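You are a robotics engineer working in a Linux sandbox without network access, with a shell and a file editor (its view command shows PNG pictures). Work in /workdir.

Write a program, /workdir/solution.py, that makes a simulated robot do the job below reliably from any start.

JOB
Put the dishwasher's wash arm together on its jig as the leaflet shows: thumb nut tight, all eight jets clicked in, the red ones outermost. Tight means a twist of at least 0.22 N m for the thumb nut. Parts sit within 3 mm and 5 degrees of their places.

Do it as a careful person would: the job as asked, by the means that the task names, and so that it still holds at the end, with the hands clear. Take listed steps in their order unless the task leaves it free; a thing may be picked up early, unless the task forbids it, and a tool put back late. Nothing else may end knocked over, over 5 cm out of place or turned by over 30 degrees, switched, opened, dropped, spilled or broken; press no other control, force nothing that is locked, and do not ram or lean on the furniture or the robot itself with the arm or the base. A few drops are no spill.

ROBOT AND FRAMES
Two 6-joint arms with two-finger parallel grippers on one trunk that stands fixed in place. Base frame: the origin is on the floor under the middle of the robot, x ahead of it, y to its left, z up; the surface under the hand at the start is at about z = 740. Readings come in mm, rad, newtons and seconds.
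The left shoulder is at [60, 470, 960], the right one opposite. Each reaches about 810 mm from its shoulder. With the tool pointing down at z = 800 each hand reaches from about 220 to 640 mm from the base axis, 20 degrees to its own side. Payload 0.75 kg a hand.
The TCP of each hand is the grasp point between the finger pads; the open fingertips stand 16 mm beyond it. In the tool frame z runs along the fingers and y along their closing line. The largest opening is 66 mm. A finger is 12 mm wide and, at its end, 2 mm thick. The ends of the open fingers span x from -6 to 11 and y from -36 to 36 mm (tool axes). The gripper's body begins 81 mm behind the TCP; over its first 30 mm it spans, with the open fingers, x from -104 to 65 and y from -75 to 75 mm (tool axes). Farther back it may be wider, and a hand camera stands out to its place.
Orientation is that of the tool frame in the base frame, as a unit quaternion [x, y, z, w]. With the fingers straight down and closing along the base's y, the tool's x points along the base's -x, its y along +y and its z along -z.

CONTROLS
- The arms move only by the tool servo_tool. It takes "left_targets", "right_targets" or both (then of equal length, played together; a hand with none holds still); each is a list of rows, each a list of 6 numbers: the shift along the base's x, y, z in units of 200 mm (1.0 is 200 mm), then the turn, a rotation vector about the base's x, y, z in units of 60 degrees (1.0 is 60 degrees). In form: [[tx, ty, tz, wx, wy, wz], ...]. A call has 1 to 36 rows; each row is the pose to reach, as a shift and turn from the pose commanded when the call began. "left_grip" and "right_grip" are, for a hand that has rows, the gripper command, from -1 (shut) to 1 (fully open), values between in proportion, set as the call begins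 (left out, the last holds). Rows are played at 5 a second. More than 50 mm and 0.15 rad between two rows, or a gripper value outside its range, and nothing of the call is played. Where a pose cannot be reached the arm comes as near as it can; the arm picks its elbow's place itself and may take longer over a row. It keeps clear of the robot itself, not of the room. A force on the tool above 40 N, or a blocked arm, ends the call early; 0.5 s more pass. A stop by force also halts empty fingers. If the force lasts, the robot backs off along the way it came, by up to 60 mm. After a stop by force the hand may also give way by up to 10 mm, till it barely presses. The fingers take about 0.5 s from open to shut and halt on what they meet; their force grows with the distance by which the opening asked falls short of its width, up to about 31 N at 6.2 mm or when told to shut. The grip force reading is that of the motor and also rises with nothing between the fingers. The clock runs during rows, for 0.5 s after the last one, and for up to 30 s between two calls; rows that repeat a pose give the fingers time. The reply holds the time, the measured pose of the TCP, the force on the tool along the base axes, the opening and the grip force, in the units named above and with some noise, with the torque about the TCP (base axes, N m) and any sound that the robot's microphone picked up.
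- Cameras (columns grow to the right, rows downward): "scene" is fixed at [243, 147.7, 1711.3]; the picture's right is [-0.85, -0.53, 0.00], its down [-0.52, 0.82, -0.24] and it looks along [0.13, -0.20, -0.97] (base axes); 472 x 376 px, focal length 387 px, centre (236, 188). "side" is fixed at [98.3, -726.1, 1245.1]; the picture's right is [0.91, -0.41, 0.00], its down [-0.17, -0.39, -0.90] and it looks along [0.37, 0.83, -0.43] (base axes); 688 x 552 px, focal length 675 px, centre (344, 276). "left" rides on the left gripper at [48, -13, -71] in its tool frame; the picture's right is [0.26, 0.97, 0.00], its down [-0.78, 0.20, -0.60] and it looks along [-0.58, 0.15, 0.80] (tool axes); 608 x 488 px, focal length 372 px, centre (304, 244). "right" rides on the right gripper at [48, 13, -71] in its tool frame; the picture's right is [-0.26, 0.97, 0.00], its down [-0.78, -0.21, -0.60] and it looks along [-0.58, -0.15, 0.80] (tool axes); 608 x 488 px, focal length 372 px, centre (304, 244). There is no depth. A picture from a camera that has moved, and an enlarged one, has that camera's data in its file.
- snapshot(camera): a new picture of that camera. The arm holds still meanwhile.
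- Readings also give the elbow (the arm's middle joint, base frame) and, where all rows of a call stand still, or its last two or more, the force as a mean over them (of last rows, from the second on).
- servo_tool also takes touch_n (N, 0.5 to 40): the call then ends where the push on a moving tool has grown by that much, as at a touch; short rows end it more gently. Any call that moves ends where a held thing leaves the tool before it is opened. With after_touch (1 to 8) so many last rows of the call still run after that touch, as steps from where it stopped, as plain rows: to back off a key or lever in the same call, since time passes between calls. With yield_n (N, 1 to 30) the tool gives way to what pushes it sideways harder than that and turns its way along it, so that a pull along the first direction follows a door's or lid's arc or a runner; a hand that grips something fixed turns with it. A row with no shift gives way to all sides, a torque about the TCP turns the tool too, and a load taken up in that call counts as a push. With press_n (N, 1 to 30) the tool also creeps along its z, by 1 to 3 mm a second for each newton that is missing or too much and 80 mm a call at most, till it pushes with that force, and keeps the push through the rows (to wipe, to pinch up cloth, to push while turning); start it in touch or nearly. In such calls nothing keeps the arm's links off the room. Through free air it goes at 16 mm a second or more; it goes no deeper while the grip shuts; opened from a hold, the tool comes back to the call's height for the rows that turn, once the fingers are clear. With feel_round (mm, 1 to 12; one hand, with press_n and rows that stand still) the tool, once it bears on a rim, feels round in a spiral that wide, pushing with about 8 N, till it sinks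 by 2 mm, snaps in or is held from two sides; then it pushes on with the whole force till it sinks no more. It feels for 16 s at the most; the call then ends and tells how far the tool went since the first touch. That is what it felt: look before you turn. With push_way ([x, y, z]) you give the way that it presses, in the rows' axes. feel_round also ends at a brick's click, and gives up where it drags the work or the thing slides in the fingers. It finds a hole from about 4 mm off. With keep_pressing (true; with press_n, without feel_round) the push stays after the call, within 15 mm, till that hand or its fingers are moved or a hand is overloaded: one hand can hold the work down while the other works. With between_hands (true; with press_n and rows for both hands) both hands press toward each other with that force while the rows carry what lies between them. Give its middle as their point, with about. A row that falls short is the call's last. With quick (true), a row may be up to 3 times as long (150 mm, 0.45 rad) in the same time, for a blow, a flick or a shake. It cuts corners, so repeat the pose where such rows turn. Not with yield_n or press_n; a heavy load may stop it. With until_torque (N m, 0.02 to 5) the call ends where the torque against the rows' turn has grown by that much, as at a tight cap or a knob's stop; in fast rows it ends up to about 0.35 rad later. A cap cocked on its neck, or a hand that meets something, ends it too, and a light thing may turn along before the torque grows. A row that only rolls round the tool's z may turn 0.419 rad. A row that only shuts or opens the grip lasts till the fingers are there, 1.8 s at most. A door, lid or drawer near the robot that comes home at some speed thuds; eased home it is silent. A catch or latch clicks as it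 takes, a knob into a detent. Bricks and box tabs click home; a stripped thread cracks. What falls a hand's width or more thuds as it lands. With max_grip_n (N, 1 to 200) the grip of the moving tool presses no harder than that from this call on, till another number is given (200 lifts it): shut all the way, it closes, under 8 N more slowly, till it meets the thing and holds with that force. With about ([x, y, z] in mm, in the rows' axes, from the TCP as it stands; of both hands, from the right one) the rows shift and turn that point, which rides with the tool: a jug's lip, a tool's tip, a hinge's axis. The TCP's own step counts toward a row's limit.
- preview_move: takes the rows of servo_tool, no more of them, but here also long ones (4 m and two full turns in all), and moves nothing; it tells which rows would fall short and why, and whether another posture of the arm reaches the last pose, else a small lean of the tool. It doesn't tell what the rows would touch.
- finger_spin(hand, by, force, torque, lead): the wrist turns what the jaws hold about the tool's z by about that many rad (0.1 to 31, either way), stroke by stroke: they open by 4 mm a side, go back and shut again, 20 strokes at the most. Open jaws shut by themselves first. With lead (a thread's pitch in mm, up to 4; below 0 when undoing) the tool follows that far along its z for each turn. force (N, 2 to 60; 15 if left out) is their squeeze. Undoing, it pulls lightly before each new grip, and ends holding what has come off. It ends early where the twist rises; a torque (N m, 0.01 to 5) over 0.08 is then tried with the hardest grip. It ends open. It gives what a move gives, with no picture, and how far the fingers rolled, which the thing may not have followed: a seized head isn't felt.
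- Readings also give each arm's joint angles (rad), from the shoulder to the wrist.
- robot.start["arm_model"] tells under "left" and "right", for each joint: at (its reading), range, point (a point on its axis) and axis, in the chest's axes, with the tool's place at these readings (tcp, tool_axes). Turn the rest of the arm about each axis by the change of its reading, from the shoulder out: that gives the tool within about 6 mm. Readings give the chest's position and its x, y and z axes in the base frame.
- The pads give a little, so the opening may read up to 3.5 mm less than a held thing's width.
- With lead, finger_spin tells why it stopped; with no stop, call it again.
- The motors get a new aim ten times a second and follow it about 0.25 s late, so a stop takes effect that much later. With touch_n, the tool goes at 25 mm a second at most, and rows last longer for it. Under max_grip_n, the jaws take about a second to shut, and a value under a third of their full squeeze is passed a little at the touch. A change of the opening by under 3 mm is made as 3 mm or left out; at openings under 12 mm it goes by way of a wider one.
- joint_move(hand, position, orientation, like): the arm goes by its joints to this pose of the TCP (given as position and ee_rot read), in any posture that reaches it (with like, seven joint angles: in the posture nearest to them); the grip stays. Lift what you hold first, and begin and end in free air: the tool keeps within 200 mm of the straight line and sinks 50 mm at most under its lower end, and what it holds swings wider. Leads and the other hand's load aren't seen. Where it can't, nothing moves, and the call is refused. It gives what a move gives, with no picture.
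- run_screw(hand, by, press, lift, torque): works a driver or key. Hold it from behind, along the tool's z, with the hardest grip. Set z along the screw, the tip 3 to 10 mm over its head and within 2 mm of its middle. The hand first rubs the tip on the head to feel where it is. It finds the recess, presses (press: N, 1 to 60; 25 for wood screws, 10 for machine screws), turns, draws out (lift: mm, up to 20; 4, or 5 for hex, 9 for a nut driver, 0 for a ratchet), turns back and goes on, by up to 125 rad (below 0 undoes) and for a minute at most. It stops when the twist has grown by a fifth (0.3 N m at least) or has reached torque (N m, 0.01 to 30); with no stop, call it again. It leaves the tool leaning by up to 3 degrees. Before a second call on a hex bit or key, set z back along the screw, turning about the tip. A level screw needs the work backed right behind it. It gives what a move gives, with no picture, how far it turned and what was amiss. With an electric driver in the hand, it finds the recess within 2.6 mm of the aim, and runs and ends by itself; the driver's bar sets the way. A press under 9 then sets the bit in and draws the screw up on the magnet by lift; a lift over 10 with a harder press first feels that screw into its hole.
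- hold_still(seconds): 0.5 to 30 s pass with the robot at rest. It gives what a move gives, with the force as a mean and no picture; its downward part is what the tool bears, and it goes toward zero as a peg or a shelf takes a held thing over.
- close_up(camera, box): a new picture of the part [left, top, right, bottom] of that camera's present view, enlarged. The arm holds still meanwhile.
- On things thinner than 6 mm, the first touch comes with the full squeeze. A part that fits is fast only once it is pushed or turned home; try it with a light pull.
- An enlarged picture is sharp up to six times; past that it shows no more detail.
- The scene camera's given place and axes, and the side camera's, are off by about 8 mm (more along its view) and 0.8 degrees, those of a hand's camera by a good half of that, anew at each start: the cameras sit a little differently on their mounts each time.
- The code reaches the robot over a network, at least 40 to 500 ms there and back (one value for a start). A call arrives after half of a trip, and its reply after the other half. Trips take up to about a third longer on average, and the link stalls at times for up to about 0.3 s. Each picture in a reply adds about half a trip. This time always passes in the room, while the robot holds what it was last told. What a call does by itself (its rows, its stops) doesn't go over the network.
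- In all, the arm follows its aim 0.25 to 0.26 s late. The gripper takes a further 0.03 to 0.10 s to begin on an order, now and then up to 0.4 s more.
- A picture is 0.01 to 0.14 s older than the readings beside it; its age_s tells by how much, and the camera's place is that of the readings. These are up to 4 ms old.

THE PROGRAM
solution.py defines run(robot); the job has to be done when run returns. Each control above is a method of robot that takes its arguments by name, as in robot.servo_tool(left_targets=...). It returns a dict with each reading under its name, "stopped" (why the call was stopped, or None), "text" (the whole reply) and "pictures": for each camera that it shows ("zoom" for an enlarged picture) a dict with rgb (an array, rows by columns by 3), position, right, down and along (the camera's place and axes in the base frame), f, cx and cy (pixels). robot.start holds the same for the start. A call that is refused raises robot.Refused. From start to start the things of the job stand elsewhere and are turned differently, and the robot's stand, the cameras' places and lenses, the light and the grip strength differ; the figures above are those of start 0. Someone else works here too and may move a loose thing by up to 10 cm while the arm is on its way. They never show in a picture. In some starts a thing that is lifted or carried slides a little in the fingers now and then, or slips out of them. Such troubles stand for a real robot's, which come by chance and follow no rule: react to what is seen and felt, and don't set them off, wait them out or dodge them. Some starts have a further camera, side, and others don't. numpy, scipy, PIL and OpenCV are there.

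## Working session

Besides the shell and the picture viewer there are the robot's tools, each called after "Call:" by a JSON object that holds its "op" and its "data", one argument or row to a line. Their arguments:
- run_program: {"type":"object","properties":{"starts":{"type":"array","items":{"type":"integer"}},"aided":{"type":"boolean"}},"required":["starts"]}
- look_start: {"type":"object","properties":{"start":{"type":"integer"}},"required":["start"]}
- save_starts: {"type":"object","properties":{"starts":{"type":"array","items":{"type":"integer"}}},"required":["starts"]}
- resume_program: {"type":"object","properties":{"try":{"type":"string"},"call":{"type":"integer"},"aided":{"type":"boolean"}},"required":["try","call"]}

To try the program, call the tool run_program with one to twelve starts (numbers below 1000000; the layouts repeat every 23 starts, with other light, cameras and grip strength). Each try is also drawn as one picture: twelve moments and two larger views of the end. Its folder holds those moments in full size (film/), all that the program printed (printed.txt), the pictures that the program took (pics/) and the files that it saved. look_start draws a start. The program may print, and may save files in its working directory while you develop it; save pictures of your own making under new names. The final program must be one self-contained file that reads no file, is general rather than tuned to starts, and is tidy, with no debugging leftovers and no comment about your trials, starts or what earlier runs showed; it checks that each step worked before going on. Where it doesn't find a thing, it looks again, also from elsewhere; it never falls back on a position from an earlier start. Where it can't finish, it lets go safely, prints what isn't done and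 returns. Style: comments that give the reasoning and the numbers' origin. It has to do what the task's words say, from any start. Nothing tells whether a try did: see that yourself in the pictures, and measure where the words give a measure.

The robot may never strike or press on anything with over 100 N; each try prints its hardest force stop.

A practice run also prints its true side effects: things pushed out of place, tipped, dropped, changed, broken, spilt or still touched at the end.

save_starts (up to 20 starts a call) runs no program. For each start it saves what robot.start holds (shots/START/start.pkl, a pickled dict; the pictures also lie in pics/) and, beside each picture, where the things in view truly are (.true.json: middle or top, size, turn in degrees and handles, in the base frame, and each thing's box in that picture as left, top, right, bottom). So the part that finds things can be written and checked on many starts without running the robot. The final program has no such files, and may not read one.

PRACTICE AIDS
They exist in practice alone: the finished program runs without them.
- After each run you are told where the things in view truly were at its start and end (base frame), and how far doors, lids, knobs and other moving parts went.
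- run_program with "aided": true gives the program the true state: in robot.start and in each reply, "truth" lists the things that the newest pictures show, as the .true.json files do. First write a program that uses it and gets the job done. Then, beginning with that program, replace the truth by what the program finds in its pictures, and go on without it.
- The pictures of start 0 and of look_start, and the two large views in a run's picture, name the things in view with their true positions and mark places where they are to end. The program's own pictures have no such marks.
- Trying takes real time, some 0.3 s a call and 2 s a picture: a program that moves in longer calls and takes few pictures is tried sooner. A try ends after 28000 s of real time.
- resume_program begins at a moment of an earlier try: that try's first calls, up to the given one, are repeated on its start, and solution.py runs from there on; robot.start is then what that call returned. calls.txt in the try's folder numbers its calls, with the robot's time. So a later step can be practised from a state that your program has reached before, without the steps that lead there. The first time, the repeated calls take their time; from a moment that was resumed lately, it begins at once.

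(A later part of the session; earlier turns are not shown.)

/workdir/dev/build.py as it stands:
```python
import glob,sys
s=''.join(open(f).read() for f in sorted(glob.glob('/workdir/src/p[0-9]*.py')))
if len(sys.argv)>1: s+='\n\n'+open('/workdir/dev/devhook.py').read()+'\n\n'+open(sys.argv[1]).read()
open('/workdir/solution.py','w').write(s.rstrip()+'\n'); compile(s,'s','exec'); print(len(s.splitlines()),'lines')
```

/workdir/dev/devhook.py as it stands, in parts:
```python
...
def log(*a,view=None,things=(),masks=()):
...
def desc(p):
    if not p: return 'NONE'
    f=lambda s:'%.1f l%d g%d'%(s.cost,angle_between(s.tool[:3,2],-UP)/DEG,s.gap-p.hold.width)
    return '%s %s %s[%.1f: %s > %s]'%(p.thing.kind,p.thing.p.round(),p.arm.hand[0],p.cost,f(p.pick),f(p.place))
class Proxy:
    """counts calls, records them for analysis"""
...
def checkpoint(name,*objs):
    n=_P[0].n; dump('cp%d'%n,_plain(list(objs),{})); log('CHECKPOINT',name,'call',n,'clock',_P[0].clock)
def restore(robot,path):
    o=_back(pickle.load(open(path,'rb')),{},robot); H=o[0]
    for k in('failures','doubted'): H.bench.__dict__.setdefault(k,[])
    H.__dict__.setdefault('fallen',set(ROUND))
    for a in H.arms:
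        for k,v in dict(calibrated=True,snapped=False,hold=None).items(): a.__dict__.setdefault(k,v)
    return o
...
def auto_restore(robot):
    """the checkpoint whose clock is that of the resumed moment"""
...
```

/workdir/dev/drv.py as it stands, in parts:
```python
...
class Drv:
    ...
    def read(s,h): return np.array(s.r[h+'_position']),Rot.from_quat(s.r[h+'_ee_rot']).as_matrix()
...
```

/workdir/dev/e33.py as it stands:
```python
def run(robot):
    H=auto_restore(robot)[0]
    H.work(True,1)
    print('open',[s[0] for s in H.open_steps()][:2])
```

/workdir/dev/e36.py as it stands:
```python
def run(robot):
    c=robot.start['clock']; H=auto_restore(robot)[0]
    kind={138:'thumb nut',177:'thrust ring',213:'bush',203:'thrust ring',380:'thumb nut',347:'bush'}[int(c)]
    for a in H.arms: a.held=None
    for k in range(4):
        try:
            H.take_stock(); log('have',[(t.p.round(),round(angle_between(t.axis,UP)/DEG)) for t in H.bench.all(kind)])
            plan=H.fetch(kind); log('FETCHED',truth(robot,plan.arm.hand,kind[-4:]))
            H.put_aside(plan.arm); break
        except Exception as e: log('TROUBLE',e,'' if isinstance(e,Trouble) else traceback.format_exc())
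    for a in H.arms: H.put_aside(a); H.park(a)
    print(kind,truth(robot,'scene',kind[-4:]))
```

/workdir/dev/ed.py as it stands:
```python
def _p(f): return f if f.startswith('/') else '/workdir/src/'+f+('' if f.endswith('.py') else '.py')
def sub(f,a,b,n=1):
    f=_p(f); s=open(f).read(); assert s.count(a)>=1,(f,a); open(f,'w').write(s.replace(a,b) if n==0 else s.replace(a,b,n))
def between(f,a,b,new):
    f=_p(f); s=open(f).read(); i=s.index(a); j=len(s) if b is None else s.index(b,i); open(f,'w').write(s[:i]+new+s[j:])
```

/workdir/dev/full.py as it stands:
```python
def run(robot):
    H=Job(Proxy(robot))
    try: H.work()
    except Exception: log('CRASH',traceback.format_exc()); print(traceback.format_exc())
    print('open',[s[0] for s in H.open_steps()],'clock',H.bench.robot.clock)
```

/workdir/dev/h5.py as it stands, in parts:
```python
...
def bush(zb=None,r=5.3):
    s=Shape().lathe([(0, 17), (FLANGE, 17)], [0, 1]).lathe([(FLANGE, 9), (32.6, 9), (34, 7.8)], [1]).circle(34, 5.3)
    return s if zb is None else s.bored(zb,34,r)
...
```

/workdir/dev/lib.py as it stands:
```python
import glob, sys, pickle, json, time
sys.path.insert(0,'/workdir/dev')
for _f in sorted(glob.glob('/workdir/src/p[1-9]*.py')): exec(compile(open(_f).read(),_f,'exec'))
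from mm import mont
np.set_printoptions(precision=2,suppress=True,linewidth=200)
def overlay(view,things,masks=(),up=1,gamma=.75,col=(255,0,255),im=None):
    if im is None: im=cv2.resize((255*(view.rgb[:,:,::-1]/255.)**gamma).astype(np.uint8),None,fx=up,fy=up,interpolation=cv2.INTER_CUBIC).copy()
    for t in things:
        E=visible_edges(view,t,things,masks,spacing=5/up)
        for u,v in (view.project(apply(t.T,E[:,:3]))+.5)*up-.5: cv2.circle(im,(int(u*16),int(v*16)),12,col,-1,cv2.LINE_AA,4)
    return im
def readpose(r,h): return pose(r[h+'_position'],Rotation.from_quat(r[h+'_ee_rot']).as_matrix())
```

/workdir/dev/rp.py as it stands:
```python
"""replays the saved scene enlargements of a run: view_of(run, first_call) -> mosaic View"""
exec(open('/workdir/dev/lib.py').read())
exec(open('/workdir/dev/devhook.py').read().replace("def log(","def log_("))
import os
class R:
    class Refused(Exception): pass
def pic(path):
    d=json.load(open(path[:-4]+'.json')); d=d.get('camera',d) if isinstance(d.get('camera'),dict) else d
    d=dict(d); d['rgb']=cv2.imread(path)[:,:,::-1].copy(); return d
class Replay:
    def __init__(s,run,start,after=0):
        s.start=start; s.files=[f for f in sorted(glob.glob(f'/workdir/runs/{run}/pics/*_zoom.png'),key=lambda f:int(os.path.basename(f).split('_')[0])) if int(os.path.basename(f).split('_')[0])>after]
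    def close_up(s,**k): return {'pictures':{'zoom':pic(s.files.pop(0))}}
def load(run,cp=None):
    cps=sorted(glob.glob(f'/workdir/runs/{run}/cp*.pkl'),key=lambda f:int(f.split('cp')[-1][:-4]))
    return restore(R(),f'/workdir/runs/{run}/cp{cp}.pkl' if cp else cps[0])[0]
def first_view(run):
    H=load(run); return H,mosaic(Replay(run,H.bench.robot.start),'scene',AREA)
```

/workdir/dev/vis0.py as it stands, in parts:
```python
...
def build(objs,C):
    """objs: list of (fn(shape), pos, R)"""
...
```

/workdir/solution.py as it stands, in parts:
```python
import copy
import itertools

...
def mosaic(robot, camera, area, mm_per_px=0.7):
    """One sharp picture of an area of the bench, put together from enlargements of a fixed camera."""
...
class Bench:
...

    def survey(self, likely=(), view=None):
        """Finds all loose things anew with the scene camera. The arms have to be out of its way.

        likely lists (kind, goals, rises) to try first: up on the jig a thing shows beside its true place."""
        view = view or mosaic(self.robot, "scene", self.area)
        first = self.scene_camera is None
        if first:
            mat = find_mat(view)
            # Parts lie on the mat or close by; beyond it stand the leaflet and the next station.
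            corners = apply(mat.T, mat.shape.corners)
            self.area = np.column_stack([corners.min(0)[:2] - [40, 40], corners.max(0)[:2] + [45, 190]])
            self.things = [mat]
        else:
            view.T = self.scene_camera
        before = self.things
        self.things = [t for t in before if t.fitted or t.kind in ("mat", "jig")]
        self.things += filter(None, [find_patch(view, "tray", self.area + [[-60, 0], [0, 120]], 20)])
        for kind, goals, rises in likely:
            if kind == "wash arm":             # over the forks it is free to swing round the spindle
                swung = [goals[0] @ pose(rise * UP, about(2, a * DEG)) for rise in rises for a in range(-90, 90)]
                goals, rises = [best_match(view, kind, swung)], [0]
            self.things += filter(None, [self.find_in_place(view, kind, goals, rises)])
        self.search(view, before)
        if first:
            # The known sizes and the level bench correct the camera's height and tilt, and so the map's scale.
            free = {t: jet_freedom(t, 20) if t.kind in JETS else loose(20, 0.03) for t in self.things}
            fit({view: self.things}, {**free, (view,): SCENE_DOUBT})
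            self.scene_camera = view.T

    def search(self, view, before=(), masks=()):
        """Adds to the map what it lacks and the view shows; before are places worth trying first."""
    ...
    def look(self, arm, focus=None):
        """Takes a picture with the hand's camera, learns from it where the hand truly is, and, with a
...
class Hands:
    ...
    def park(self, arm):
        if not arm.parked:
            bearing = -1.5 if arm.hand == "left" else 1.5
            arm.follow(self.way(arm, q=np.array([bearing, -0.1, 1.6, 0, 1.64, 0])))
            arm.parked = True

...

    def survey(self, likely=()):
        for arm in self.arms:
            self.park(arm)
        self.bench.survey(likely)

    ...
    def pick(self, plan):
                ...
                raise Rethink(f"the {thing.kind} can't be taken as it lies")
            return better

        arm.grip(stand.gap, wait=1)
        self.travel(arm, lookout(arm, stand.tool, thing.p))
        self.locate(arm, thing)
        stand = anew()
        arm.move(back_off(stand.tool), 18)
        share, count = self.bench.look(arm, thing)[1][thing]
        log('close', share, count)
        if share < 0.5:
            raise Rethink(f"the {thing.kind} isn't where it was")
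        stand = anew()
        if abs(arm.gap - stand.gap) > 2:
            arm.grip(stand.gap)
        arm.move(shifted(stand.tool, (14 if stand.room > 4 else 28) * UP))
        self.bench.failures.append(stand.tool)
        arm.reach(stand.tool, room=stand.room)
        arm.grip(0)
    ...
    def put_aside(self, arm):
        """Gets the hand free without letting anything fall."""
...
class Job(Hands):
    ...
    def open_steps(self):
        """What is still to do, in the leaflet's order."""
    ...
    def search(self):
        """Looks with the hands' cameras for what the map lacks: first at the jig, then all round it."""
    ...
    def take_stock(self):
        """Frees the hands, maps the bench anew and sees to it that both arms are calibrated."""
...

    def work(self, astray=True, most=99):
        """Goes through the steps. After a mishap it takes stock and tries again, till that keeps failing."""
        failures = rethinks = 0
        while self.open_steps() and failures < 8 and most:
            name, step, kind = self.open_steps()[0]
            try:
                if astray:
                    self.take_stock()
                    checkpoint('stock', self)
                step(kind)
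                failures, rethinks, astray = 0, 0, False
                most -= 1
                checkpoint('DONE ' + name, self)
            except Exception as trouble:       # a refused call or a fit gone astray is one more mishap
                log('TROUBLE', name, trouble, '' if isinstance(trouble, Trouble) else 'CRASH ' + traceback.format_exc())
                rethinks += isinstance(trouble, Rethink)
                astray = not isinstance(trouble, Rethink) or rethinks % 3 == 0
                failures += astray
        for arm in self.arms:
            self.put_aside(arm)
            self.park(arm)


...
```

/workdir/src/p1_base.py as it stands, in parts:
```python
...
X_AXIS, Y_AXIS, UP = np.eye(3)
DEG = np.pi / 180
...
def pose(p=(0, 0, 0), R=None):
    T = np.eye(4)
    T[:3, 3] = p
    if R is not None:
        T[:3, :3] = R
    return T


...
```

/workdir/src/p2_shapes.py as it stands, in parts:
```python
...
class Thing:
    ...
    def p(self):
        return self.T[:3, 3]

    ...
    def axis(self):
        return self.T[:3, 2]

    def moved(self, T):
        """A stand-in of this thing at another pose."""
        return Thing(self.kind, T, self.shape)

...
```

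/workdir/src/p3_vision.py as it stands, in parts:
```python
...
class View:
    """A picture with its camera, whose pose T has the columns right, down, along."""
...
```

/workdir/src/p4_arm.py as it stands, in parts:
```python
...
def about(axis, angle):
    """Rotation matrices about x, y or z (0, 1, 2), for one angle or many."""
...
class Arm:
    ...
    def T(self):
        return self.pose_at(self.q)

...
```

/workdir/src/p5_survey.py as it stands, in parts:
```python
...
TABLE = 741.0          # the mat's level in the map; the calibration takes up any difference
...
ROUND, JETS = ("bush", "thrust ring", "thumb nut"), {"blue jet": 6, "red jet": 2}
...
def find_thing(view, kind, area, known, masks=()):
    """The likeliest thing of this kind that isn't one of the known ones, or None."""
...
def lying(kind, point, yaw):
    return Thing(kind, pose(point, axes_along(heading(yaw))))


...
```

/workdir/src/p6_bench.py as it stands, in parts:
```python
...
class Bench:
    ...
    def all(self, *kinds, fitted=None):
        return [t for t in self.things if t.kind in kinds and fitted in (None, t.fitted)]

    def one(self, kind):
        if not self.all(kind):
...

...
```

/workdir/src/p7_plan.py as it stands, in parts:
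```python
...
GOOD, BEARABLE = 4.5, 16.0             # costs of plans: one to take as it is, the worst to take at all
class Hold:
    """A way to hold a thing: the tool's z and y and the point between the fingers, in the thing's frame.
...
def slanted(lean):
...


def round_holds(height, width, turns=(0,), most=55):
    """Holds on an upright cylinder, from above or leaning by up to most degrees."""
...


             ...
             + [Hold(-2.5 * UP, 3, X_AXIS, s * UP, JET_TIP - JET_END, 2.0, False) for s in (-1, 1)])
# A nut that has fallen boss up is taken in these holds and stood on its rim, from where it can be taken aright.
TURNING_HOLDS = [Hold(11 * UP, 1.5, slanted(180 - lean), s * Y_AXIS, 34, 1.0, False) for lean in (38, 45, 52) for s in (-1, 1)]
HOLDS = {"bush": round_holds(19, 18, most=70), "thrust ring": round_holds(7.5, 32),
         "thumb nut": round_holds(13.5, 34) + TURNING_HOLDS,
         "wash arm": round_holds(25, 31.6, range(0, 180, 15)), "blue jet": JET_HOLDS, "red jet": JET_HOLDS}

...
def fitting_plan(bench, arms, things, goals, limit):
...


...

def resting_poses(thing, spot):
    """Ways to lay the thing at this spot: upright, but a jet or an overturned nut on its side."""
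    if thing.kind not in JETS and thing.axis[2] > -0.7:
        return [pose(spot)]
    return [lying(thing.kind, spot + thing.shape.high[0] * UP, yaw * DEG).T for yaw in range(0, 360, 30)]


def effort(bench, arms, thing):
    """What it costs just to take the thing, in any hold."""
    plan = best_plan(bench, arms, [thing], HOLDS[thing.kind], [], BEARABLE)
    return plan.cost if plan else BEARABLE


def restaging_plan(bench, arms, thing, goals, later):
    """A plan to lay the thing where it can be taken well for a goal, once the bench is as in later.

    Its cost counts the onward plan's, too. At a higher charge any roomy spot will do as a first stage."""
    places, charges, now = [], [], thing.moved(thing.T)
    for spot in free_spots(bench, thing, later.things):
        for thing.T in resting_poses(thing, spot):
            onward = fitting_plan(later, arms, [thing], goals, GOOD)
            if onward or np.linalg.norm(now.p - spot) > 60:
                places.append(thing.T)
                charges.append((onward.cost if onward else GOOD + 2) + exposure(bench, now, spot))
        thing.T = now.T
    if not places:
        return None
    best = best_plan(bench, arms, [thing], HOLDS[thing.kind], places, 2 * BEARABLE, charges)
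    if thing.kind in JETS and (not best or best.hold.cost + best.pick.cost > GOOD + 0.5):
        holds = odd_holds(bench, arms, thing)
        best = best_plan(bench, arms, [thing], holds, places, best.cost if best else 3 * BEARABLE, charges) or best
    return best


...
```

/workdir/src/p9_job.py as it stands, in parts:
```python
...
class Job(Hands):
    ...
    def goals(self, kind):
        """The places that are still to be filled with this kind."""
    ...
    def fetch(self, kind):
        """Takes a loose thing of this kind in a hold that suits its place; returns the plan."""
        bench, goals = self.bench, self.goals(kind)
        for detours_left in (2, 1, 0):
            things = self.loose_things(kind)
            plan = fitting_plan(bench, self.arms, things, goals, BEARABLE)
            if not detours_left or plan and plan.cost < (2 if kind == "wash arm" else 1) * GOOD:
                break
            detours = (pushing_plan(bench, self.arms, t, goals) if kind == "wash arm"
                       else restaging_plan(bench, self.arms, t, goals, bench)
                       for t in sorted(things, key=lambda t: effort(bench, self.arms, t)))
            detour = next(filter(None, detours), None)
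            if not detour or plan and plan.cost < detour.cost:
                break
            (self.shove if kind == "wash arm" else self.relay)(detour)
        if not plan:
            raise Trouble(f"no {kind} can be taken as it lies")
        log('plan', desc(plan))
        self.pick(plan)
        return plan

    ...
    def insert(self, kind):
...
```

Call:
{"op": "resume_program", "data": {
  "try": "046_start115",
  "call": 127,
  "aided": true
}}

```text
start 115: the program crashed; ended at 180 s after 0 calls; force stops 0; side effects: none; picture: runs/049_start115/film.png
truly, at the start (base frame, mm): bearing bush middle [457.0, -252.0, 758.0], turned -45.0 degrees; wash arm middle [554.0, -67.0, 755.0], turned -92.0 degrees; thrust ring middle [356.0, -177.0, 747.0], turned 94.0 degrees; thumb nut middle [362.0, -240.0, 750.0], turned -140.0 degrees; blue jet middle [426.0, 111.0, 750.0], turned 167.0 degrees; blue jet middle [387.0, -91.0, 750.0], turned 94.0 degrees; blue jet middle [460.0, -135.0, 756.0], turned -19.0 degrees; red jet middle [467.0, 152.0, 750.0], turned 12.0 degrees; blue jet middle [251.0, 144.0, 748.0], turned -174.0 degrees; blue jet middle [360.0, 181.0, 750.0], turned 163.0 degrees; blue jet middle [328.0, -112.0, 750.0], turned -147.0 degrees; red jet middle [335.0, -64.0, 750.0], turned 75.0 degrees; jet drainer middle [345.0, 60.0, 749.0], turned -90.0 degrees; scrap tray middle [385.0, 300.0, 756.0], turned -90.0 degrees
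truly, at the end (base frame, mm): bearing bush middle [457.0, -252.0, 758.0], turned -45.0 degrees; wash arm middle [555.0, -67.0, 755.0], turned -92.0 degrees; thrust ring middle [382.0, -153.0, 754.0], turned -121.0 degrees; thumb nut middle [389.0, -125.0, 750.0], turned -20.0 degrees; blue jet middle [426.0, 111.0, 750.0], turned 167.0 degrees; blue jet middle [387.0, -91.0, 750.0], turned 94.0 degrees; blue jet middle [511.0, -107.0, 753.0], turned -89.0 degrees; red jet middle [467.0, 152.0, 750.0], turned 12.0 degrees; blue jet middle [251.0, 144.0, 748.0], turned -174.0 degrees; blue jet middle [360.0, 181.0, 750.0], turned 163.0 degrees; blue jet middle [328.0, -112.0, 750.0], turned -147.0 degrees; red jet middle [335.0, -64.0, 750.0], turned 75.0 degrees
Traceback (most recent call last):
  File "solution.py", line 2347, in run
    c=robot.start['clock']; H=auto_restore(robot)[0]
                              ~~~~~~~~~~~~^^^^^^^
  File "solution.py", line 2339, in auto_restore
    raise RuntimeError('no checkpoint at %s'%c)
RuntimeError: no checkpoint at 180.2
```

```bash
cd /workdir && python - <<'EOF'
import sys; sys.path.insert(0,'/workdir/dev')
from ed import *
sub('/workdir/dev/e36.py',"""H=auto_restore(robot)[0]
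    kind={138:'thumb nut',177:'thrust ring',213:'bush',203:'thrust ring',380:'thumb nut',347:'bush'}[int(c)]""",
"""T={140:('thumb nut',115,96),179:('thrust ring',115,127),214:('bush',120,149),204:('thrust ring',122,130),382:('thumb nut',117,265),348:('bush',120,263)}
    kind,s,n=T[min(T,key=lambda t:abs(t-c))]; H=restore(robot,'/workdir/runs/046_start%d/cp%d.pkl'%(s,n))[0]""")
EOF
python dev/build.py dev/e36.py
```

```text
2357 lines
```

Call:
{"op": "resume_program", "data": {
  "try": "046_start120",
  "call": 149,
  "aided": true
}}

```text
start 120: the program ran to its end; ended at 249 s after 39 calls; force stops 0; side effects: none; picture: runs/050_start120/film.png
truly, at the start (base frame, mm): bearing bush middle [534.0, -47.0, 758.0], turned 52.0 degrees; wash arm middle [595.0, 244.0, 755.0], turned -91.0 degrees; thrust ring middle [406.0, 10.0, 747.0], turned -154.0 degrees; thumb nut middle [375.0, -59.0, 750.0], turned -131.0 degrees; blue jet middle [402.0, 130.0, 750.0], turned 96.0 degrees; blue jet middle [467.0, 240.0, 750.0], turned -105.0 degrees; blue jet middle [332.0, 72.0, 750.0], turned 169.0 degrees; red jet middle [698.0, 128.0, 750.0], turned 52.0 degrees; blue jet middle [643.0, 330.0, 750.0], turned -68.0 degrees; blue jet middle [500.0, 306.0, 750.0], turned 76.0 degrees; blue jet middle [356.0, 141.0, 750.0], turned -178.0 degrees; red jet middle [513.0, 62.0, 756.0], turned -64.0 degrees; jet drainer middle [395.0, 260.0, 749.0], turned -90.0 degrees
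truly, at the end (base frame, mm): bearing bush middle [391.0, 3.0, 754.0], turned 154.0 degrees; wash arm middle [595.0, 244.0, 755.0], turned -91.0 degrees; thrust ring middle [417.0, 8.0, 747.0], turned -155.0 degrees; thumb nut middle [461.0, 33.0, 750.0], turned -123.0 degrees; blue jet middle [402.0, 130.0, 750.0], turned 96.0 degrees; blue jet middle [467.0, 240.0, 750.0], turned -105.0 degrees; blue jet middle [332.0, 72.0, 750.0], turned 169.0 degrees; red jet middle [698.0, 128.0, 750.0], turned 52.0 degrees; blue jet middle [643.0, 330.0, 750.0], turned -68.0 degrees; blue jet middle [500.0, 306.0, 750.0], turned 76.0 degrees; blue jet middle [356.0, 141.0, 750.0], turned -178.0 degrees; red jet middle [513.0, 62.0, 756.0], turned -64.0 degrees
bush bush [391.0, 3.0, 754.0] y154.0 t108
```

Call:
{"op": "resume_program", "data": {
  "try": "046_start115",
  "call": 96,
  "aided": true
}}

```text
start 115: the program ran to its end; ended at 278 s after 92 calls; force stops 0; side effects: none; picture: runs/051_start115/film.png
truly, at the start (base frame, mm): bearing bush middle [457.0, -252.0, 758.0], turned -45.0 degrees; wash arm middle [554.0, -67.0, 755.0], turned -92.0 degrees; thrust ring middle [356.0, -177.0, 747.0], turned 94.0 degrees; thumb nut middle [362.0, -240.0, 750.0], turned -140.0 degrees; blue jet middle [426.0, 111.0, 750.0], turned 167.0 degrees; blue jet middle [387.0, -91.0, 750.0], turned 94.0 degrees; blue jet middle [460.0, -135.0, 756.0], turned -19.0 degrees; red jet middle [467.0, 152.0, 750.0], turned 12.0 degrees; blue jet middle [251.0, 144.0, 748.0], turned -174.0 degrees; blue jet middle [360.0, 181.0, 750.0], turned 163.0 degrees; blue jet middle [328.0, -112.0, 750.0], turned -147.0 degrees; red jet middle [335.0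, -64.0, 750.0], turned 75.0 degrees; jet drainer middle [345.0, 60.0, 749.0], turned -90.0 degrees; scrap tray middle [385.0, 300.0, 756.0], turned -90.0 degrees
truly, at the end (base frame, mm): bearing bush middle [457.0, -252.0, 758.0], turned -45.0 degrees; wash arm middle [555.0, -67.0, 755.0], turned -92.0 degrees; thrust ring middle [356.0, -177.0, 747.0], turned 94.0 degrees; thumb nut middle [344.0, -259.0, 750.0], turned -134.0 degrees; blue jet middle [426.0, 111.0, 750.0], turned 167.0 degrees; blue jet middle [387.0, -91.0, 750.0], turned 94.0 degrees; blue jet middle [511.0, -107.0, 753.0], turned -89.0 degrees; red jet middle [467.0, 152.0, 750.0], turned 12.0 degrees; blue jet middle [251.0, 144.0, 748.0], turned -174.0 degrees; blue jet middle [360.0, 181.0, 750.0], turned 163.0 degrees; blue jet middle [328.0, -112.0, 750.0], turned -147.0 degrees; red jet middle [335.0, -64.0, 750.0], turned 75.0 degrees
thumb nut  nut [344.0, -259.0, 750.0] y-134.0 t0
```

Call:
{"op": "resume_program", "data": {
  "try": "046_start115",
  "call": 127,
  "aided": true
}}

```text
start 115: the program ran to its end; ended at 274 s after 67 calls; force stops 0; side effects: none; picture: runs/052_start115/film.png
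truly, at the start (base frame, mm): bearing bush middle [457.0, -252.0, 758.0], turned -45.0 degrees; wash arm middle [554.0, -67.0, 755.0], turned -92.0 degrees; thrust ring middle [356.0, -177.0, 747.0], turned 94.0 degrees; thumb nut middle [362.0, -240.0, 750.0], turned -140.0 degrees; blue jet middle [426.0, 111.0, 750.0], turned 167.0 degrees; blue jet middle [387.0, -91.0, 750.0], turned 94.0 degrees; blue jet middle [460.0, -135.0, 756.0], turned -19.0 degrees; red jet middle [467.0, 152.0, 750.0], turned 12.0 degrees; blue jet middle [251.0, 144.0, 748.0], turned -174.0 degrees; blue jet middle [360.0, 181.0, 750.0], turned 163.0 degrees; blue jet middle [328.0, -112.0, 750.0], turned -147.0 degrees; red jet middle [335.0, -64.0, 750.0], turned 75.0 degrees; jet drainer middle [345.0, 60.0, 749.0], turned -90.0 degrees; scrap tray middle [385.0, 300.0, 756.0], turned -90.0 degrees
truly, at the end (base frame, mm): bearing bush middle [457.0, -252.0, 758.0], turned -45.0 degrees; wash arm middle [555.0, -67.0, 755.0], turned -92.0 degrees; thrust ring middle [385.0, -281.0, 747.0], turned 59.0 degrees; thumb nut middle [389.0, -125.0, 750.0], turned -20.0 degrees; blue jet middle [426.0, 111.0, 750.0], turned 167.0 degrees; blue jet middle [387.0, -91.0, 750.0], turned 94.0 degrees; blue jet middle [511.0, -107.0, 753.0], turned -89.0 degrees; red jet middle [467.0, 152.0, 750.0], turned 12.0 degrees; blue jet middle [251.0, 144.0, 748.0], turned -174.0 degrees; blue jet middle [360.0, 181.0, 750.0], turned 163.0 degrees; blue jet middle [328.0, -112.0, 750.0], turned -147.0 degrees; red jet middle [335.0, -64.0, 750.0], turned 75.0 degrees
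thrust ring bush [457.0, -252.0, 758.0] y-45.0 t0 ; ring [385.0, -281.0, 747.0] y59.0 t180
```

```bash
cd /workdir && for r in 050_start120 051_start115 052_start115; do echo == $r; grep -vE "^ *[0-9]+ +(r|reach|TEXT) |look|    r " runs/$r/log.txt | cut -c1-220 | head -60; done
```

```text
== 050_start120
   6  way bush 0.00 0.44 93 0
   6  way bush 107.12 0.96 78 -0.20
   6  way bush 26.73 0.60 88 -0.20
   6  way bush 107.16 0.95 77 -0.20
   6  way bush 27.23 0.64 85 -0.20
   6  way bush 123.36 0.63 79 -0.20
   6  way bush 30.74 0.53 94 -0.20
   7  way bush 0.00 0.45 93 0
   7  way bush 107.12 0.96 78 -0.20
   7  way bush 26.78 0.60 88 -0.20
   7  way bush 107.17 0.95 77 -0.20
   7  way bush 27.22 0.63 85 -0.20
   7  way bush 123.41 0.63 79 -0.20
   7  way bush 110.16 0.65 79 -0.20
   7  have [(array([372.,  28., 760.]), 107)]
  13  TROUBLE no bush can be taken as it lies 
  24  have [(array([372.,  28., 760.]), 107)]
  31  TROUBLE no bush can be taken as it lies 
  39  have [(array([372.,  28., 760.]), 107)]
  46  TROUBLE no bush can be taken as it lies 
  55  have [(array([372.,  28., 760.]), 107)]
  61  TROUBLE no bush can be taken as it lies 
== 051_start115
   9  have [(array([ 378., -125.,  741.]), 1)]
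  10  plan thumb nut [ 378. -125.  741.] r[1.6: 0.7 l8 g14 > 0.8 l10 g14]
  19  locate thumb nut 0.89 150 []
  20  way thumb nut 180.00 0.78 141 0.10
  20  way thumb nut 0.00 0.76 152 0
  20  way thumb nut 11.62 0.86 150 -0.20
  20  way thumb nut 10.80 0.86 152 -0.20
  20  way thumb nut 11.32 0.82 151 -0.20
  20  way thumb nut 9.52 0.86 152 -0.20
  20  way thumb nut 10.07 0.84 152 -0.20
  20 #002 any way 0.88 180.00 176.66
  20  TROUBLE the thumb nut can't be taken as it lies 
  36  have [(array([ 378., -125.,  759.]), 180)]
  46  detour thumb nut [ 378. -125.  759.] r[6.4: 1.1 l52 g14 > 4.3 l38 g14]
  57  locate thumb nut 0.85 165 []
  58  way thumb nut 180.00 0.83 165 0.10
  58  way thumb nut 0.00 0.36 156 0
  58  way thumb nut 13.66 0.44 145 -0.20
  58  way thumb nut 14.38 0.44 147 -0.20
  58  way thumb nut 15.27 0.39 143 -0.20
  58  way thumb nut 12.78 0.44 145 -0.20
  58  way thumb nut 10.08 0.42 157 -0.20
  58 #004 any way 0.93 180.00 0.71
  62  close 0.95 179
  68  gripped 32.60 33.10
  71 #006 held thumb nut [1.0] [-0.15  0.04  0.37  0.09 -0.58 -0.11]
  86 #008 held thumb nut [1.0] [ 0.19 -0.01 -0.14  0.02  0.65 -0.02]
  94  plan thumb nut [ 373. -140.  758.] r[3.1: 1.4 l55 g9 > 0.8 l35 g14]
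  98  locate thumb nut 0.93 144 []
  99  way thumb nut 180.00 0.31 148 0.10
  99  way thumb nut 0.00 0.42 135 0
  99  way thumb nut 89.89 0.92 141 -0.20
  99  way thumb nut 89.88 0.92 145 -0.20
  99  way thumb nut 43.41 0.53 181 -0.20
  99  way thumb nut 163.06 0.47 147 -0.20
  99  way thumb nut 161.41 0.46 148 -0.20
  99 #010 any way 0.72 89.88 0.16
 103  close 0.85 214
 110  gripped 32.20 32.60
 113 #012 held thumb nut [0.91] [ 0.07  0.02 -0.11 -0.03 -0.75 -0.02]
 113  FETCHED  nut [375.0, -137.0, 783.0] y-120.0 t90
 124 #014 held thumb nut [0.99] [ 0.23  0.04 -0.54 -0.   -0.05 -0.  ]
== 052_start115
   6  have [(array([ 370., -154.,  741.]), 0)]
   7  plan thrust ring [ 370. -154.  741.] r[1.7: 0.7 l5 g14 > 1.0 l5 g14]
  15  locate thrust ring 0.32 123 []
  16  way thrust ring 0.00 0.26 124 0
  16  way thrust ring 28.26 0.71 118 -0.20
  16  way thrust ring 28.39 0.72 118 -0.20
  16  way thrust ring 13.52 0.39 152 -0.20
  16  way thrust ring 12.19 0.39 144 -0.20
  16  way thrust ring 15.14 0.42 153 -0.20
  16  way thrust ring 13.09 0.34 145 -0.20
  16 #002 any way 0.52 28.39 27.74
  16  TROUBLE the thrust ring isn't where it was 
  30  have [(array([ 370., -154.,  741.]), 0)]
  31  plan thrust ring [ 370. -154.  741.] r[1.7: 0.7 l10 g14 > 0.9 l10 g14]
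  36  locate thrust ring 0.52 127 []
  36  way thrust ring 0.00 0.25 117 0
  36  way thrust ring 16.48 0.76 140 -0.20
  36  way thrust ring 14.98 0.76 156 -0.20
  36  way thrust ring 28.32 0.80 151 -0.20
  36  way thrust ring 29.49 0.85 160 -0.20
  36  way thrust ring 23.49 0.78 155 -0.20
  36  way thrust ring 14.12 0.74 159 -0.20
  36 #004 any way 0.65 29.49 29.07
  40  close 0.82 207
  44  gripped 30.80 33.00
  48  way out [-18.38 -18.38   0.  ] 3.35 0.00 0.00
  56 #006 held thrust ring [1.0] [-0.82 -0.04  0.13 -0.    0.13 -0.  ]
  56  FETCHED bush [457.0, -252.0, 758.0] y-45.0 t0 ; ring [365.0, -171.0, 788.0] y-121.0 t152
  68 #008 held thrust ring [0.92] [ 0.02  0.03  0.12 -0.03  0.23  0.  ]
```

```bash
cd /workdir && cat > dev/d8.py <<'EOF'
exec(open('/workdir/dev/rp.py').read())
for cp,f in((149,'drop_0_bush'),(263,'drop_2_ring')):
    H=load('046_start120',cp); b=H.bench
    d=pickle.load(open('/workdir/runs/046_start120/%s.pkl'%f,'rb')); v=View(d['v'],d['v']['T'])
    b.things=[t for t in b.things if t.kind!='bush']; b.things.append(find_thing(v,'bush',b.area,b.things)); bush=b.one('bush')
    print(bush.p,bush.axis,[(t.kind,t.p.round()) for t in b.things if np.linalg.norm(t.p-bush.p)<90])
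    for drop in([],['thrust ring'],['thrust ring','thumb nut','blue jet','red jet']):
        b.things=[t for t in b.things if t.kind not in drop]
        print(drop,desc(fitting_plan(b,H.arms,[bush],H.goals('bush'),BEARABLE)),'|',desc(restaging_plan(b,H.arms,bush,H.goals('bush'),b)),effort(b,H.arms,bush))
EOF
time python dev/d8.py
```

```text
[372.19  27.88 759.55] [ 0.36 -0.89 -0.29] [('thumb nut', array([449.,  42., 741.])), ('thrust ring', array([404.,  18., 741.])), ('blue jet', array([322.,  82., 750.])), ('bush', array([372.,  28., 760.]))]
[] NONE | NONE 6.616362263798683
['thrust ring'] NONE | NONE 3.830177837269119
['thrust ring', 'thumb nut', 'blue jet', 'red jet'] NONE | NONE 3.830177837269119
[430.92   0.33 759.63] [-0.71 -0.63 -0.3 ] [('thumb nut', array([397.,  68., 741.])), ('thrust ring', array([389.,  16., 741.])), ('bush', array([431.,   0., 760.]))]
[] NONE | NONE 5.1894385962448055
['thrust ring'] bush [431.   0. 760.] l[9.0: 3.2 l47 g9 > 1.8 l70 g14] | NONE 4.674290850341872
['thrust ring', 'thumb nut', 'blue jet', 'red jet'] bush [431.   0. 760.] l[8.5: 3.2 l47 g9 > 1.3 l70 g14] | NONE 4.674290850341872
real	0m35.951s
user	0m34.629s
sys	0m0.228s
```

```bash
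cd /workdir && cat > /tmp/e.py <<'EOF'
import sys; sys.path.insert(0,'/workdir/dev')
from ed import *
sub('p7_plan','''# A nut that has fallen boss up is taken in these holds and stood on its rim, from where it can be taken aright.
TURNING_HOLDS = [Hold(11 * UP, 1.5, slanted(180 - lean), s * Y_AXIS, 34, 1.0, False) for lean in (38, 45, 52) for s in (-1, 1)]
HOLDS = {"bush": round_holds(19, 18, most=70), "thrust ring": round_holds(7.5, 32),
         "thumb nut": round_holds(13.5, 34) + TURNING_HOLDS,
''','''# A bush that has fallen over is laid the right way round for a leaning hold, and a nut that has fallen boss up
# is stood on its rim, from where it can be taken aright.
FALLEN_BUSH = [Hold(19 * UP, 3, slanted(lean), s * Y_AXIS, 18, 1.0, False) for lean in (90, 107, 125) for s in (-1, 1)]
FALLEN_NUT = [Hold(11 * UP, 1.5, slanted(lean), s * Y_AXIS, 34, 1.0, False) for lean in (128, 135, 142) for s in (-1, 1)]
HOLDS = {"bush": round_holds(19, 18, most=70) + FALLEN_BUSH, "thrust ring": round_holds(7.5, 32),
         "thumb nut": round_holds(13.5, 34) + FALLEN_NUT,
''')
between('p7_plan','def resting_poses','def effort','''def resting_poses(thing, spot):
    """Ways to lay the thing at this spot: upright, but a jet, a fallen bush or an overturned nut on its side."""
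    yaws = np.arange(0, 360, 30) * DEG
    if thing.kind == "bush" and thing.axis[2] < 0.5:
        return [pose(spot + (thing.p[2] - TABLE) * UP, about(2, yaw) @ thing.T[:3, :3]) for yaw in yaws]
    if thing.kind in JETS or thing.axis[2] < -0.7:
        return [lying(thing.kind, spot + thing.shape.high[0] * UP, yaw).T for yaw in yaws]
    return [pose(spot)]


''')
sub('p9_job','''            detour = next(filter(None, detours), None)
''','''            detour = next(filter(None, detours), None)
            if not plan and not detour and kind != "wash arm":
                # As a last resort, a part that lies where the fingers would have to go is laid aside.
                near = [t for t in bench.all(*JETS, *ROUND, fitted=False) if t not in things
                        and min(np.linalg.norm(t.p - other.p) for other in things) < 55]
                detours = (restaging_plan(bench, self.arms, t, self.goals(t.kind), bench) for t in near)
                detour = next(filter(None, detours), None)
''')
EOF
python /tmp/e.py && time python dev/d8.py && python dev/build.py dev/e36.py
```

```text
[372.19  27.88 759.55] [ 0.36 -0.89 -0.29] [('thumb nut', array([449.,  42., 741.])), ('thrust ring', array([404.,  18., 741.])), ('blue jet', array([322.,  82., 750.])), ('bush', array([372.,  28., 760.]))]
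[] NONE | bush [372.  28. 760.] l[13.5: 3.6 l12 g14 > 8.9 l2 g14] 4.1707531627670305
['thrust ring'] NONE | bush [372.  28. 760.] r[10.9: 1.4 l21 g14 > 8.4 l17 g14] 2.4127890067798172
['thrust ring', 'thumb nut', 'blue jet', 'red jet'] NONE | bush [372.  28. 760.] r[11.0: 1.4 l21 g14 > 8.6 l17 g9] 2.4127890067798172
[430.92   0.33 759.63] [-0.71 -0.63 -0.3 ] [('thumb nut', array([397.,  68., 741.])), ('thrust ring', array([389.,  16., 741.])), ('bush', array([431.,   0., 760.]))]
[] NONE | bush [431.   0. 760.] r[11.5: 1.6 l17 g14 > 8.8 l17 g14] 2.601238530917657
['thrust ring'] bush [431.   0. 760.] l[9.0: 3.2 l47 g9 > 1.8 l70 g14] | bush [431.   0. 760.] r[11.4: 1.6 l17 g14 > 8.8 l17 g14] 2.601238530917657
['thrust ring', 'thumb nut', 'blue jet', 'red jet'] bush [431.   0. 760.] l[8.5: 3.2 l47 g9 > 1.3 l70 g14] | bush [431.   0. 760.] r[11.2: 1.6 l17 g14 > 8.6 l17 g14] 2.601238530917657
2368 lines
real	0m33.297s
user	0m32.690s
sys	0m0.190s
```

```bash
cd /workdir && cat > /tmp/e.py <<'EOF'
import sys; sys.path.insert(0,'/workdir/dev')
from ed import *
sub('p7_plan','''    places, charges, now = [], [], thing.moved(thing.T)
''','''    places, charges, now = [], [], thing.moved(thing.T)
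    limit = BEARABLE if thing.kind in ROUND and thing.axis[2] < 0.5 else GOOD      # a fallen part has no easy way
''')
sub('p7_plan','fitting_plan(later, arms, [thing], goals, GOOD)','fitting_plan(later, arms, [thing], goals, limit)')
sub('p7_plan','onward.cost if onward else GOOD + 2','onward.cost if onward else limit + 2')
EOF
python /tmp/e.py && sed -i "s/for drop in(\[\],.*:/for drop in([],):/" dev/d8.py && time python dev/d8.py && python dev/build.py dev/e36.py
```

```text
[372.19  27.88 759.55] [ 0.36 -0.89 -0.29] [('thumb nut', array([449.,  42., 741.])), ('thrust ring', array([404.,  18., 741.])), ('blue jet', array([322.,  82., 750.])), ('bush', array([372.,  28., 760.]))]
[] NONE | bush [372.  28. 760.] l[12.0: 3.6 l12 g14 > 7.4 l2 g14] 4.1707531627670305
[430.92   0.33 759.63] [-0.71 -0.63 -0.3 ] [('thumb nut', array([397.,  68., 741.])), ('thrust ring', array([389.,  16., 741.])), ('bush', array([431.,   0., 760.]))]
[] NONE | bush [431.   0. 760.] r[9.9: 1.6 l17 g14 > 7.3 l22 g14] 2.601238530917657
2369 lines
real	0m26.013s
user	0m25.551s
sys	0m0.161s
```

Call:
{"op": "resume_program", "data": {
  "try": "046_start120",
  "call": 149,
  "aided": true
}}

```text
start 120: the program ran to its end; ended at 316 s after 67 calls; force stops 0; side effects: none; picture: runs/053_start120/film.png
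truly, at the start (base frame, mm): bearing bush middle [534.0, -47.0, 758.0], turned 52.0 degrees; wash arm middle [595.0, 244.0, 755.0], turned -91.0 degrees; thrust ring middle [406.0, 10.0, 747.0], turned -154.0 degrees; thumb nut middle [375.0, -59.0, 750.0], turned -131.0 degrees; blue jet middle [402.0, 130.0, 750.0], turned 96.0 degrees; blue jet middle [467.0, 240.0, 750.0], turned -105.0 degrees; blue jet middle [332.0, 72.0, 750.0], turned 169.0 degrees; red jet middle [698.0, 128.0, 750.0], turned 52.0 degrees; blue jet middle [643.0, 330.0, 750.0], turned -68.0 degrees; blue jet middle [500.0, 306.0, 750.0], turned 76.0 degrees; blue jet middle [356.0, 141.0, 750.0], turned -178.0 degrees; red jet middle [513.0, 62.0, 756.0], turned -64.0 degrees; jet drainer middle [395.0, 260.0, 749.0], turned -90.0 degrees
truly, at the end (base frame, mm): bearing bush middle [379.0, 67.0, 754.0], turned 35.0 degrees; wash arm middle [595.0, 244.0, 755.0], turned -91.0 degrees; thrust ring middle [417.0, 8.0, 747.0], turned -155.0 degrees; thumb nut middle [461.0, 33.0, 750.0], turned -123.0 degrees; blue jet middle [402.0, 130.0, 750.0], turned 96.0 degrees; blue jet middle [467.0, 240.0, 750.0], turned -105.0 degrees; blue jet middle [332.0, 72.0, 750.0], turned 169.0 degrees; red jet middle [698.0, 128.0, 750.0], turned 52.0 degrees; blue jet middle [643.0, 330.0, 750.0], turned -68.0 degrees; blue jet middle [500.0, 306.0, 750.0], turned 76.0 degrees; blue jet middle [356.0, 141.0, 750.0], turned -178.0 degrees; red jet middle [513.0, 62.0, 756.0], turned -64.0 degrees
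bush bush [379.0, 67.0, 754.0] y35.0 t108
```

```bash
cd /workdir && for r in 053_start120; do echo == $r; grep -vE "^ *[0-9]+ +(r|reach|TEXT|way) |look|    r " runs/$r/log.txt | cut -c1-220 | head -60; done
```

```text
== 053_start120
   5  have [(array([372.,  28., 760.]), 107)]
  16  detour bush [372.  28. 760.] l[12.0: 3.6 l12 g14 > 7.4 l2 g14]
  28  locate bush 0.81 147 []
  29 #002 any way 0.61 107.49 0.04
  31  close 0.84 198
  36  gripped 16.80 32.80
  39 #004 held bush [0.52, 0.84] [ 1.04 -0.15  0.82 -0.06 -4.18 -0.24]
  47 #006 held bush [0.87] [ 0.02 -0.01 -0.01  0.   -0.1   0.01]
  65  plan bush [383.  71. 760.] l[4.7: 1.2 l52 g14 > 1.1 l55 g14]
  77  locate bush 0.94 141 []
  77 #008 any way 0.72 106.94 0.35
  80  close 0.89 234
  85  gripped 16.50 33.20
  88 #010 held bush [0.9] [-0.39  0.03  0.68 -0.07  0.17 -0.09]
  89  FETCHED bush [379.0, 68.0, 778.0] y39.0 t107
  91 #012 held bush [0.91] [-0.    0.03  0.08 -0.02  0.08 -0.03]
```

```bash
cd /workdir && cat > /tmp/e.py <<'EOF'
import sys; sys.path.insert(0,'/workdir/dev')
from ed import *
sub('p1_base','import copy\n','''"""Puts the dishwasher's wash arm together on its jig.

The leaflet's order: bearing bush (flange down), wash arm (boss up), thrust ring, thumb nut (boss down, tight),
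six blue jets, and the two red ones in the outermost holes.

The fits leave about a millimetre, while the arms' readings are off by several millimetres and degrees. So the
scene camera makes a map of the bench, and each picture from a hand's camera is fitted to that map to learn where
the hand truly is. A planner picks the arm, the hold and the lean for each part, and lays a part out anew where it
can't be taken well. Each step is checked by eye, touch or ear; after a mishap the bench is mapped again.
"""
import copy
''')
sub('p6_bench','''    def survey(self, likely=(), view=None):''','''    def survey(self, likely=()):''')
sub('p6_bench','view = view or mosaic(','view = mosaic(')
sub('p8_moves','''        share, count = self.bench.look(arm, thing)[1][thing]
        log('close', share, count)
''','''        share = self.bench.look(arm, thing)[1][thing][0]
        log('close', share)
''')
between('p9_job','    def work(self',None,'''    def work(self):
        """Goes through the steps. After a mishap it takes stock and tries again, till that keeps failing."""
        failures, rethinks, astray = 0, 0, True
        while self.open_steps() and failures < 8:
            name, step, kind = self.open_steps()[0]
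            try:
                if astray:
                    self.take_stock()
                    checkpoint('stock', self)
                step(kind)
                failures, rethinks, astray = 0, 0, False
                checkpoint('DONE ' + name, self)
            except Exception as trouble:       # a refused call or a fit gone astray is one more mishap
                log('TROUBLE', name, trouble, '' if isinstance(trouble, Trouble) else 'CRASH ' + traceback.format_exc())
                print(f"While trying to {name}: {trouble}")
                rethinks += isinstance(trouble, Rethink)
                astray = not isinstance(trouble, Rethink) or rethinks % 3 == 0
                failures += astray

    def withdraw(self):
        """Leaves both hands empty and clear of the bench; what goes wrong with one move doesn't hold up the rest."""
        for arm, move in itertools.product(self.arms, (self.put_aside, self.park, self.park)):
            try:
                move(arm)
            except Exception as trouble:
                print(f"While withdrawing the {arm.hand} hand: {trouble}")


def run(robot):
    job = Job(robot)
    job.work()
    job.withdraw()
    undone = [name for name, step, _ in job.open_steps() if step != job.make_room]
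    print(f"Not done: {'; '.join(undone)}." if undone else "The wash arm is put together.")
''')
open('/workdir/dev/full.py','w').write('''_run=run
def run(robot):
    P=Proxy(robot); _run(P); print('clock',P.clock)
''')
open('/workdir/dev/e33.py','w').write('''def run(robot):
    H=auto_restore(robot)[0]; n=len(H.open_steps()); o=H.open_steps
    H.open_steps=lambda: o() if len(o())>=n else []
    H.work(); H.withdraw()
    print('open',[s[0] for s in o()][:2])
''')
open('/workdir/dev/build.py','w').write('''"""build.py EXPERIMENT.py -> dev build;  build.py (no argument) -> the final program, without the log lines"""
import glob,sys,re
s='\\n\\n\\n'.join(open(f).read().strip('\\n') for f in sorted(glob.glob('/workdir/src/p[0-9]*.py')))
if len(sys.argv)>1: s+='\\n\\n\\n'+open('/workdir/dev/devhook.py').read()+'\\n\\n'+open(sys.argv[1]).read()
else:
    s=re.sub(r'(def (log|state|checkpoint)\\(\\*a.*\\n)+\\n\\n','',s)
    s=re.sub(r'^ *(log|checkpoint)\\(.*\\n','',s+'\\n',flags=re.M)
    assert not re.search(r'\\b(log|state|checkpoint|desc|traceback)\\s*[(.]',s)
open('/workdir/solution.py','w').write(s.rstrip()+'\\n'); compile(s,'s','exec'); print(len(s.splitlines()),'lines')
''')
EOF
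python /tmp/e.py && python dev/build.py && python -m pyflakes solution.py; awk 'length>125' solution.py | wc -l; awk '{ if (length>125) print FILENAME":"FNR": "length }' solution.py; head -32 solution.py; cat dev/lib.py
```

```text
2258 lines
3
solution.py:756: 131
solution.py:1251: 126
solution.py:1834: 127
"""Puts the dishwasher's wash arm together on its jig.

The leaflet's order: bearing bush (flange down), wash arm (boss up), thrust ring, thumb nut (boss down, tight),
six blue jets, and the two red ones in the outermost holes.

The fits leave about a millimetre, while the arms' readings are off by several millimetres and degrees. So the
scene camera makes a map of the bench, and each picture from a hand's camera is fitted to that map to learn where
the hand truly is. A planner picks the arm, the hold and the lean for each part, and lays a part out anew where it
can't be taken well. Each step is checked by eye, touch or ear; after a mishap the bench is mapped again.
"""
import copy
import itertools

import cv2
import numpy as np
from scipy.spatial import ConvexHull
from scipy.spatial.transform import Rotation

X_AXIS, Y_AXIS, UP = np.eye(3)
DEG = np.pi / 180


# ---------------------------------------------------------------- poses (4 x 4 matrices, mm)

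def unit(v):
    return np.asarray(v, float) / (np.linalg.norm(v) + 1e-12)


def turn(vector):
    """Rotation matrix of a rotation vector."""
    return cv2.Rodrigues(np.array(vector, float).reshape(3))[0]

import glob, sys, pickle, json, time
sys.path.insert(0,'/workdir/dev')
for _f in sorted(glob.glob('/workdir/src/p[1-9]*.py')): exec(compile(open(_f).read(),_f,'exec'))
from mm import mont
np.set_printoptions(precision=2,suppress=True,linewidth=200)
def overlay(view,things,masks=(),up=1,gamma=.75,col=(255,0,255),im=None):
    if im is None: im=cv2.resize((255*(view.rgb[:,:,::-1]/255.)**gamma).astype(np.uint8),None,fx=up,fy=up,interpolation=cv2.INTER_CUBIC).copy()
    for t in things:
        E=visible_edges(view,t,things,masks,spacing=5/up)
        for u,v in (view.project(apply(t.T,E[:,:3]))+.5)*up-.5: cv2.circle(im,(int(u*16),int(v*16)),12,col,-1,cv2.LINE_AA,4)
    return im
def readpose(r,h): return pose(r[h+'_position'],Rotation.from_quat(r[h+'_ee_rot']).as_matrix())
python3.13: No module named pyflakes
```

```bash
cd /workdir && cat > /tmp/e.py <<'EOF'
import sys; sys.path.insert(0,'/workdir/dev')
from ed import *
between('p9_job','    def withdraw','def run(','''    def withdraw(self):
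        """Leaves both hands empty and clear of the bench. A move that is stopped gets a second try."""
        for arm in 2 * self.arms:
            try:
                if not arm.parked:
                    self.put_aside(arm)
                    self.park(arm)
            except Exception as trouble:
                print(f"While withdrawing the {arm.hand} hand: {trouble}")


''')
EOF
python /tmp/e.py && python dev/build.py && cat > dev/lint.py <<'EOF'
import ast,re,builtins
s=open('/workdir/solution.py').read(); t=ast.parse(s)
for i,l in enumerate(s.splitlines(),1):
    if len(l)>122: print('long',i,len(l),l.strip()[:150])
names=[n.id for n in ast.walk(t) if isinstance(n,ast.Name) and isinstance(n.ctx,ast.Load)]+[n.attr for n in ast.walk(t) if isinstance(n,ast.Attribute) and isinstance(n.ctx,ast.Load)]
for n in ast.walk(t):
    if isinstance(n,(ast.FunctionDef,ast.ClassDef)) and n.name not in names and not n.name.startswith('__'): print('unused def',n.name)
    if isinstance(n,ast.Attribute) and isinstance(n.ctx,ast.Store) and n.attr not in names: print('unused attr',n.attr)
    if isinstance(n,ast.FunctionDef):
        st={x.id for x in ast.walk(n) if isinstance(x,ast.Name) and isinstance(x.ctx,ast.Store)}|{a.arg for a in n.args.args}
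        ld={x.id for x in ast.walk(n) if isinstance(x,ast.Name) and isinstance(x.ctx,ast.Load)}
        if st-ld-{'_','self'}: print('unused local',n.name,st-ld-{'_','self'})
top={x.id for n in t.body if isinstance(n,ast.Assign) for x in ast.walk(n) if isinstance(x,ast.Name) and isinstance(x.ctx,ast.Store)}
print('unused top',top-set(names))
alln={x.id for x in ast.walk(t) if isinstance(x,ast.Name) and isinstance(x.ctx,ast.Store)}|{a.arg for a in ast.walk(t) if isinstance(a,ast.arg)}|{n.name for n in ast.walk(t) if isinstance(n,(ast.FunctionDef,ast.ClassDef,ast.ExceptHandler))}|{a.asname or a.name for a in ast.walk(t) if isinstance(a,ast.alias)}|set(dir(builtins))
print('undefined',{n.id for n in ast.walk(t) if isinstance(n,ast.Name)}-alln)
EOF
python dev/lint.py
```

```text
2260 lines
long 346 124 walled = np.max([np.hypot(*(start + way * (z - start[2]) / way[:, 2:]).T[:2]) for z in ends], axis=0) > r - grow
long 421 124 pairs = [(v, t, visible_edges(v, t, [*things, *others], masks)) for v, things in sights.items() for t in things]
long 756 131 n = int(max(np.linalg.norm(step[:3]) / 47, np.linalg.norm(step[3:]) / 0.14, np.abs(waiting[-1] - out[-1]).max() / 0.3))
long 913 123 grid = np.array([[x, y, TABLE + z] for x in np.linspace(x0, x1, 25) for y in np.linspace(y0, y1, 25) for z in (0, 60)])
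long 1053 123 mask &= {"thrust ring": brightness < np.median(brightness), "bush": brightness > np.median(brightness)}.get(kind, True)
long 1251 126 and colour_share(view, trial, mask)[0] > 0.8 and all(t.distance(old.p) > 4 for t in self.all(*JETS))):
long 1834 127 tool = pose(np.r_[(spots + [thing.p])[0][:2] - (arm.T @ arm.in_hand - arm.T)[:2, 3], TABLE], arm.T[:3, :3])
long 1937 123 next_up.things = [t for t in bench.things if t.kind != "wash arm"] + [Thing("wash arm", self.goals("wash arm")[0])]
unused local odd_holds {'arm'}
unused top set()
undefined set()
```

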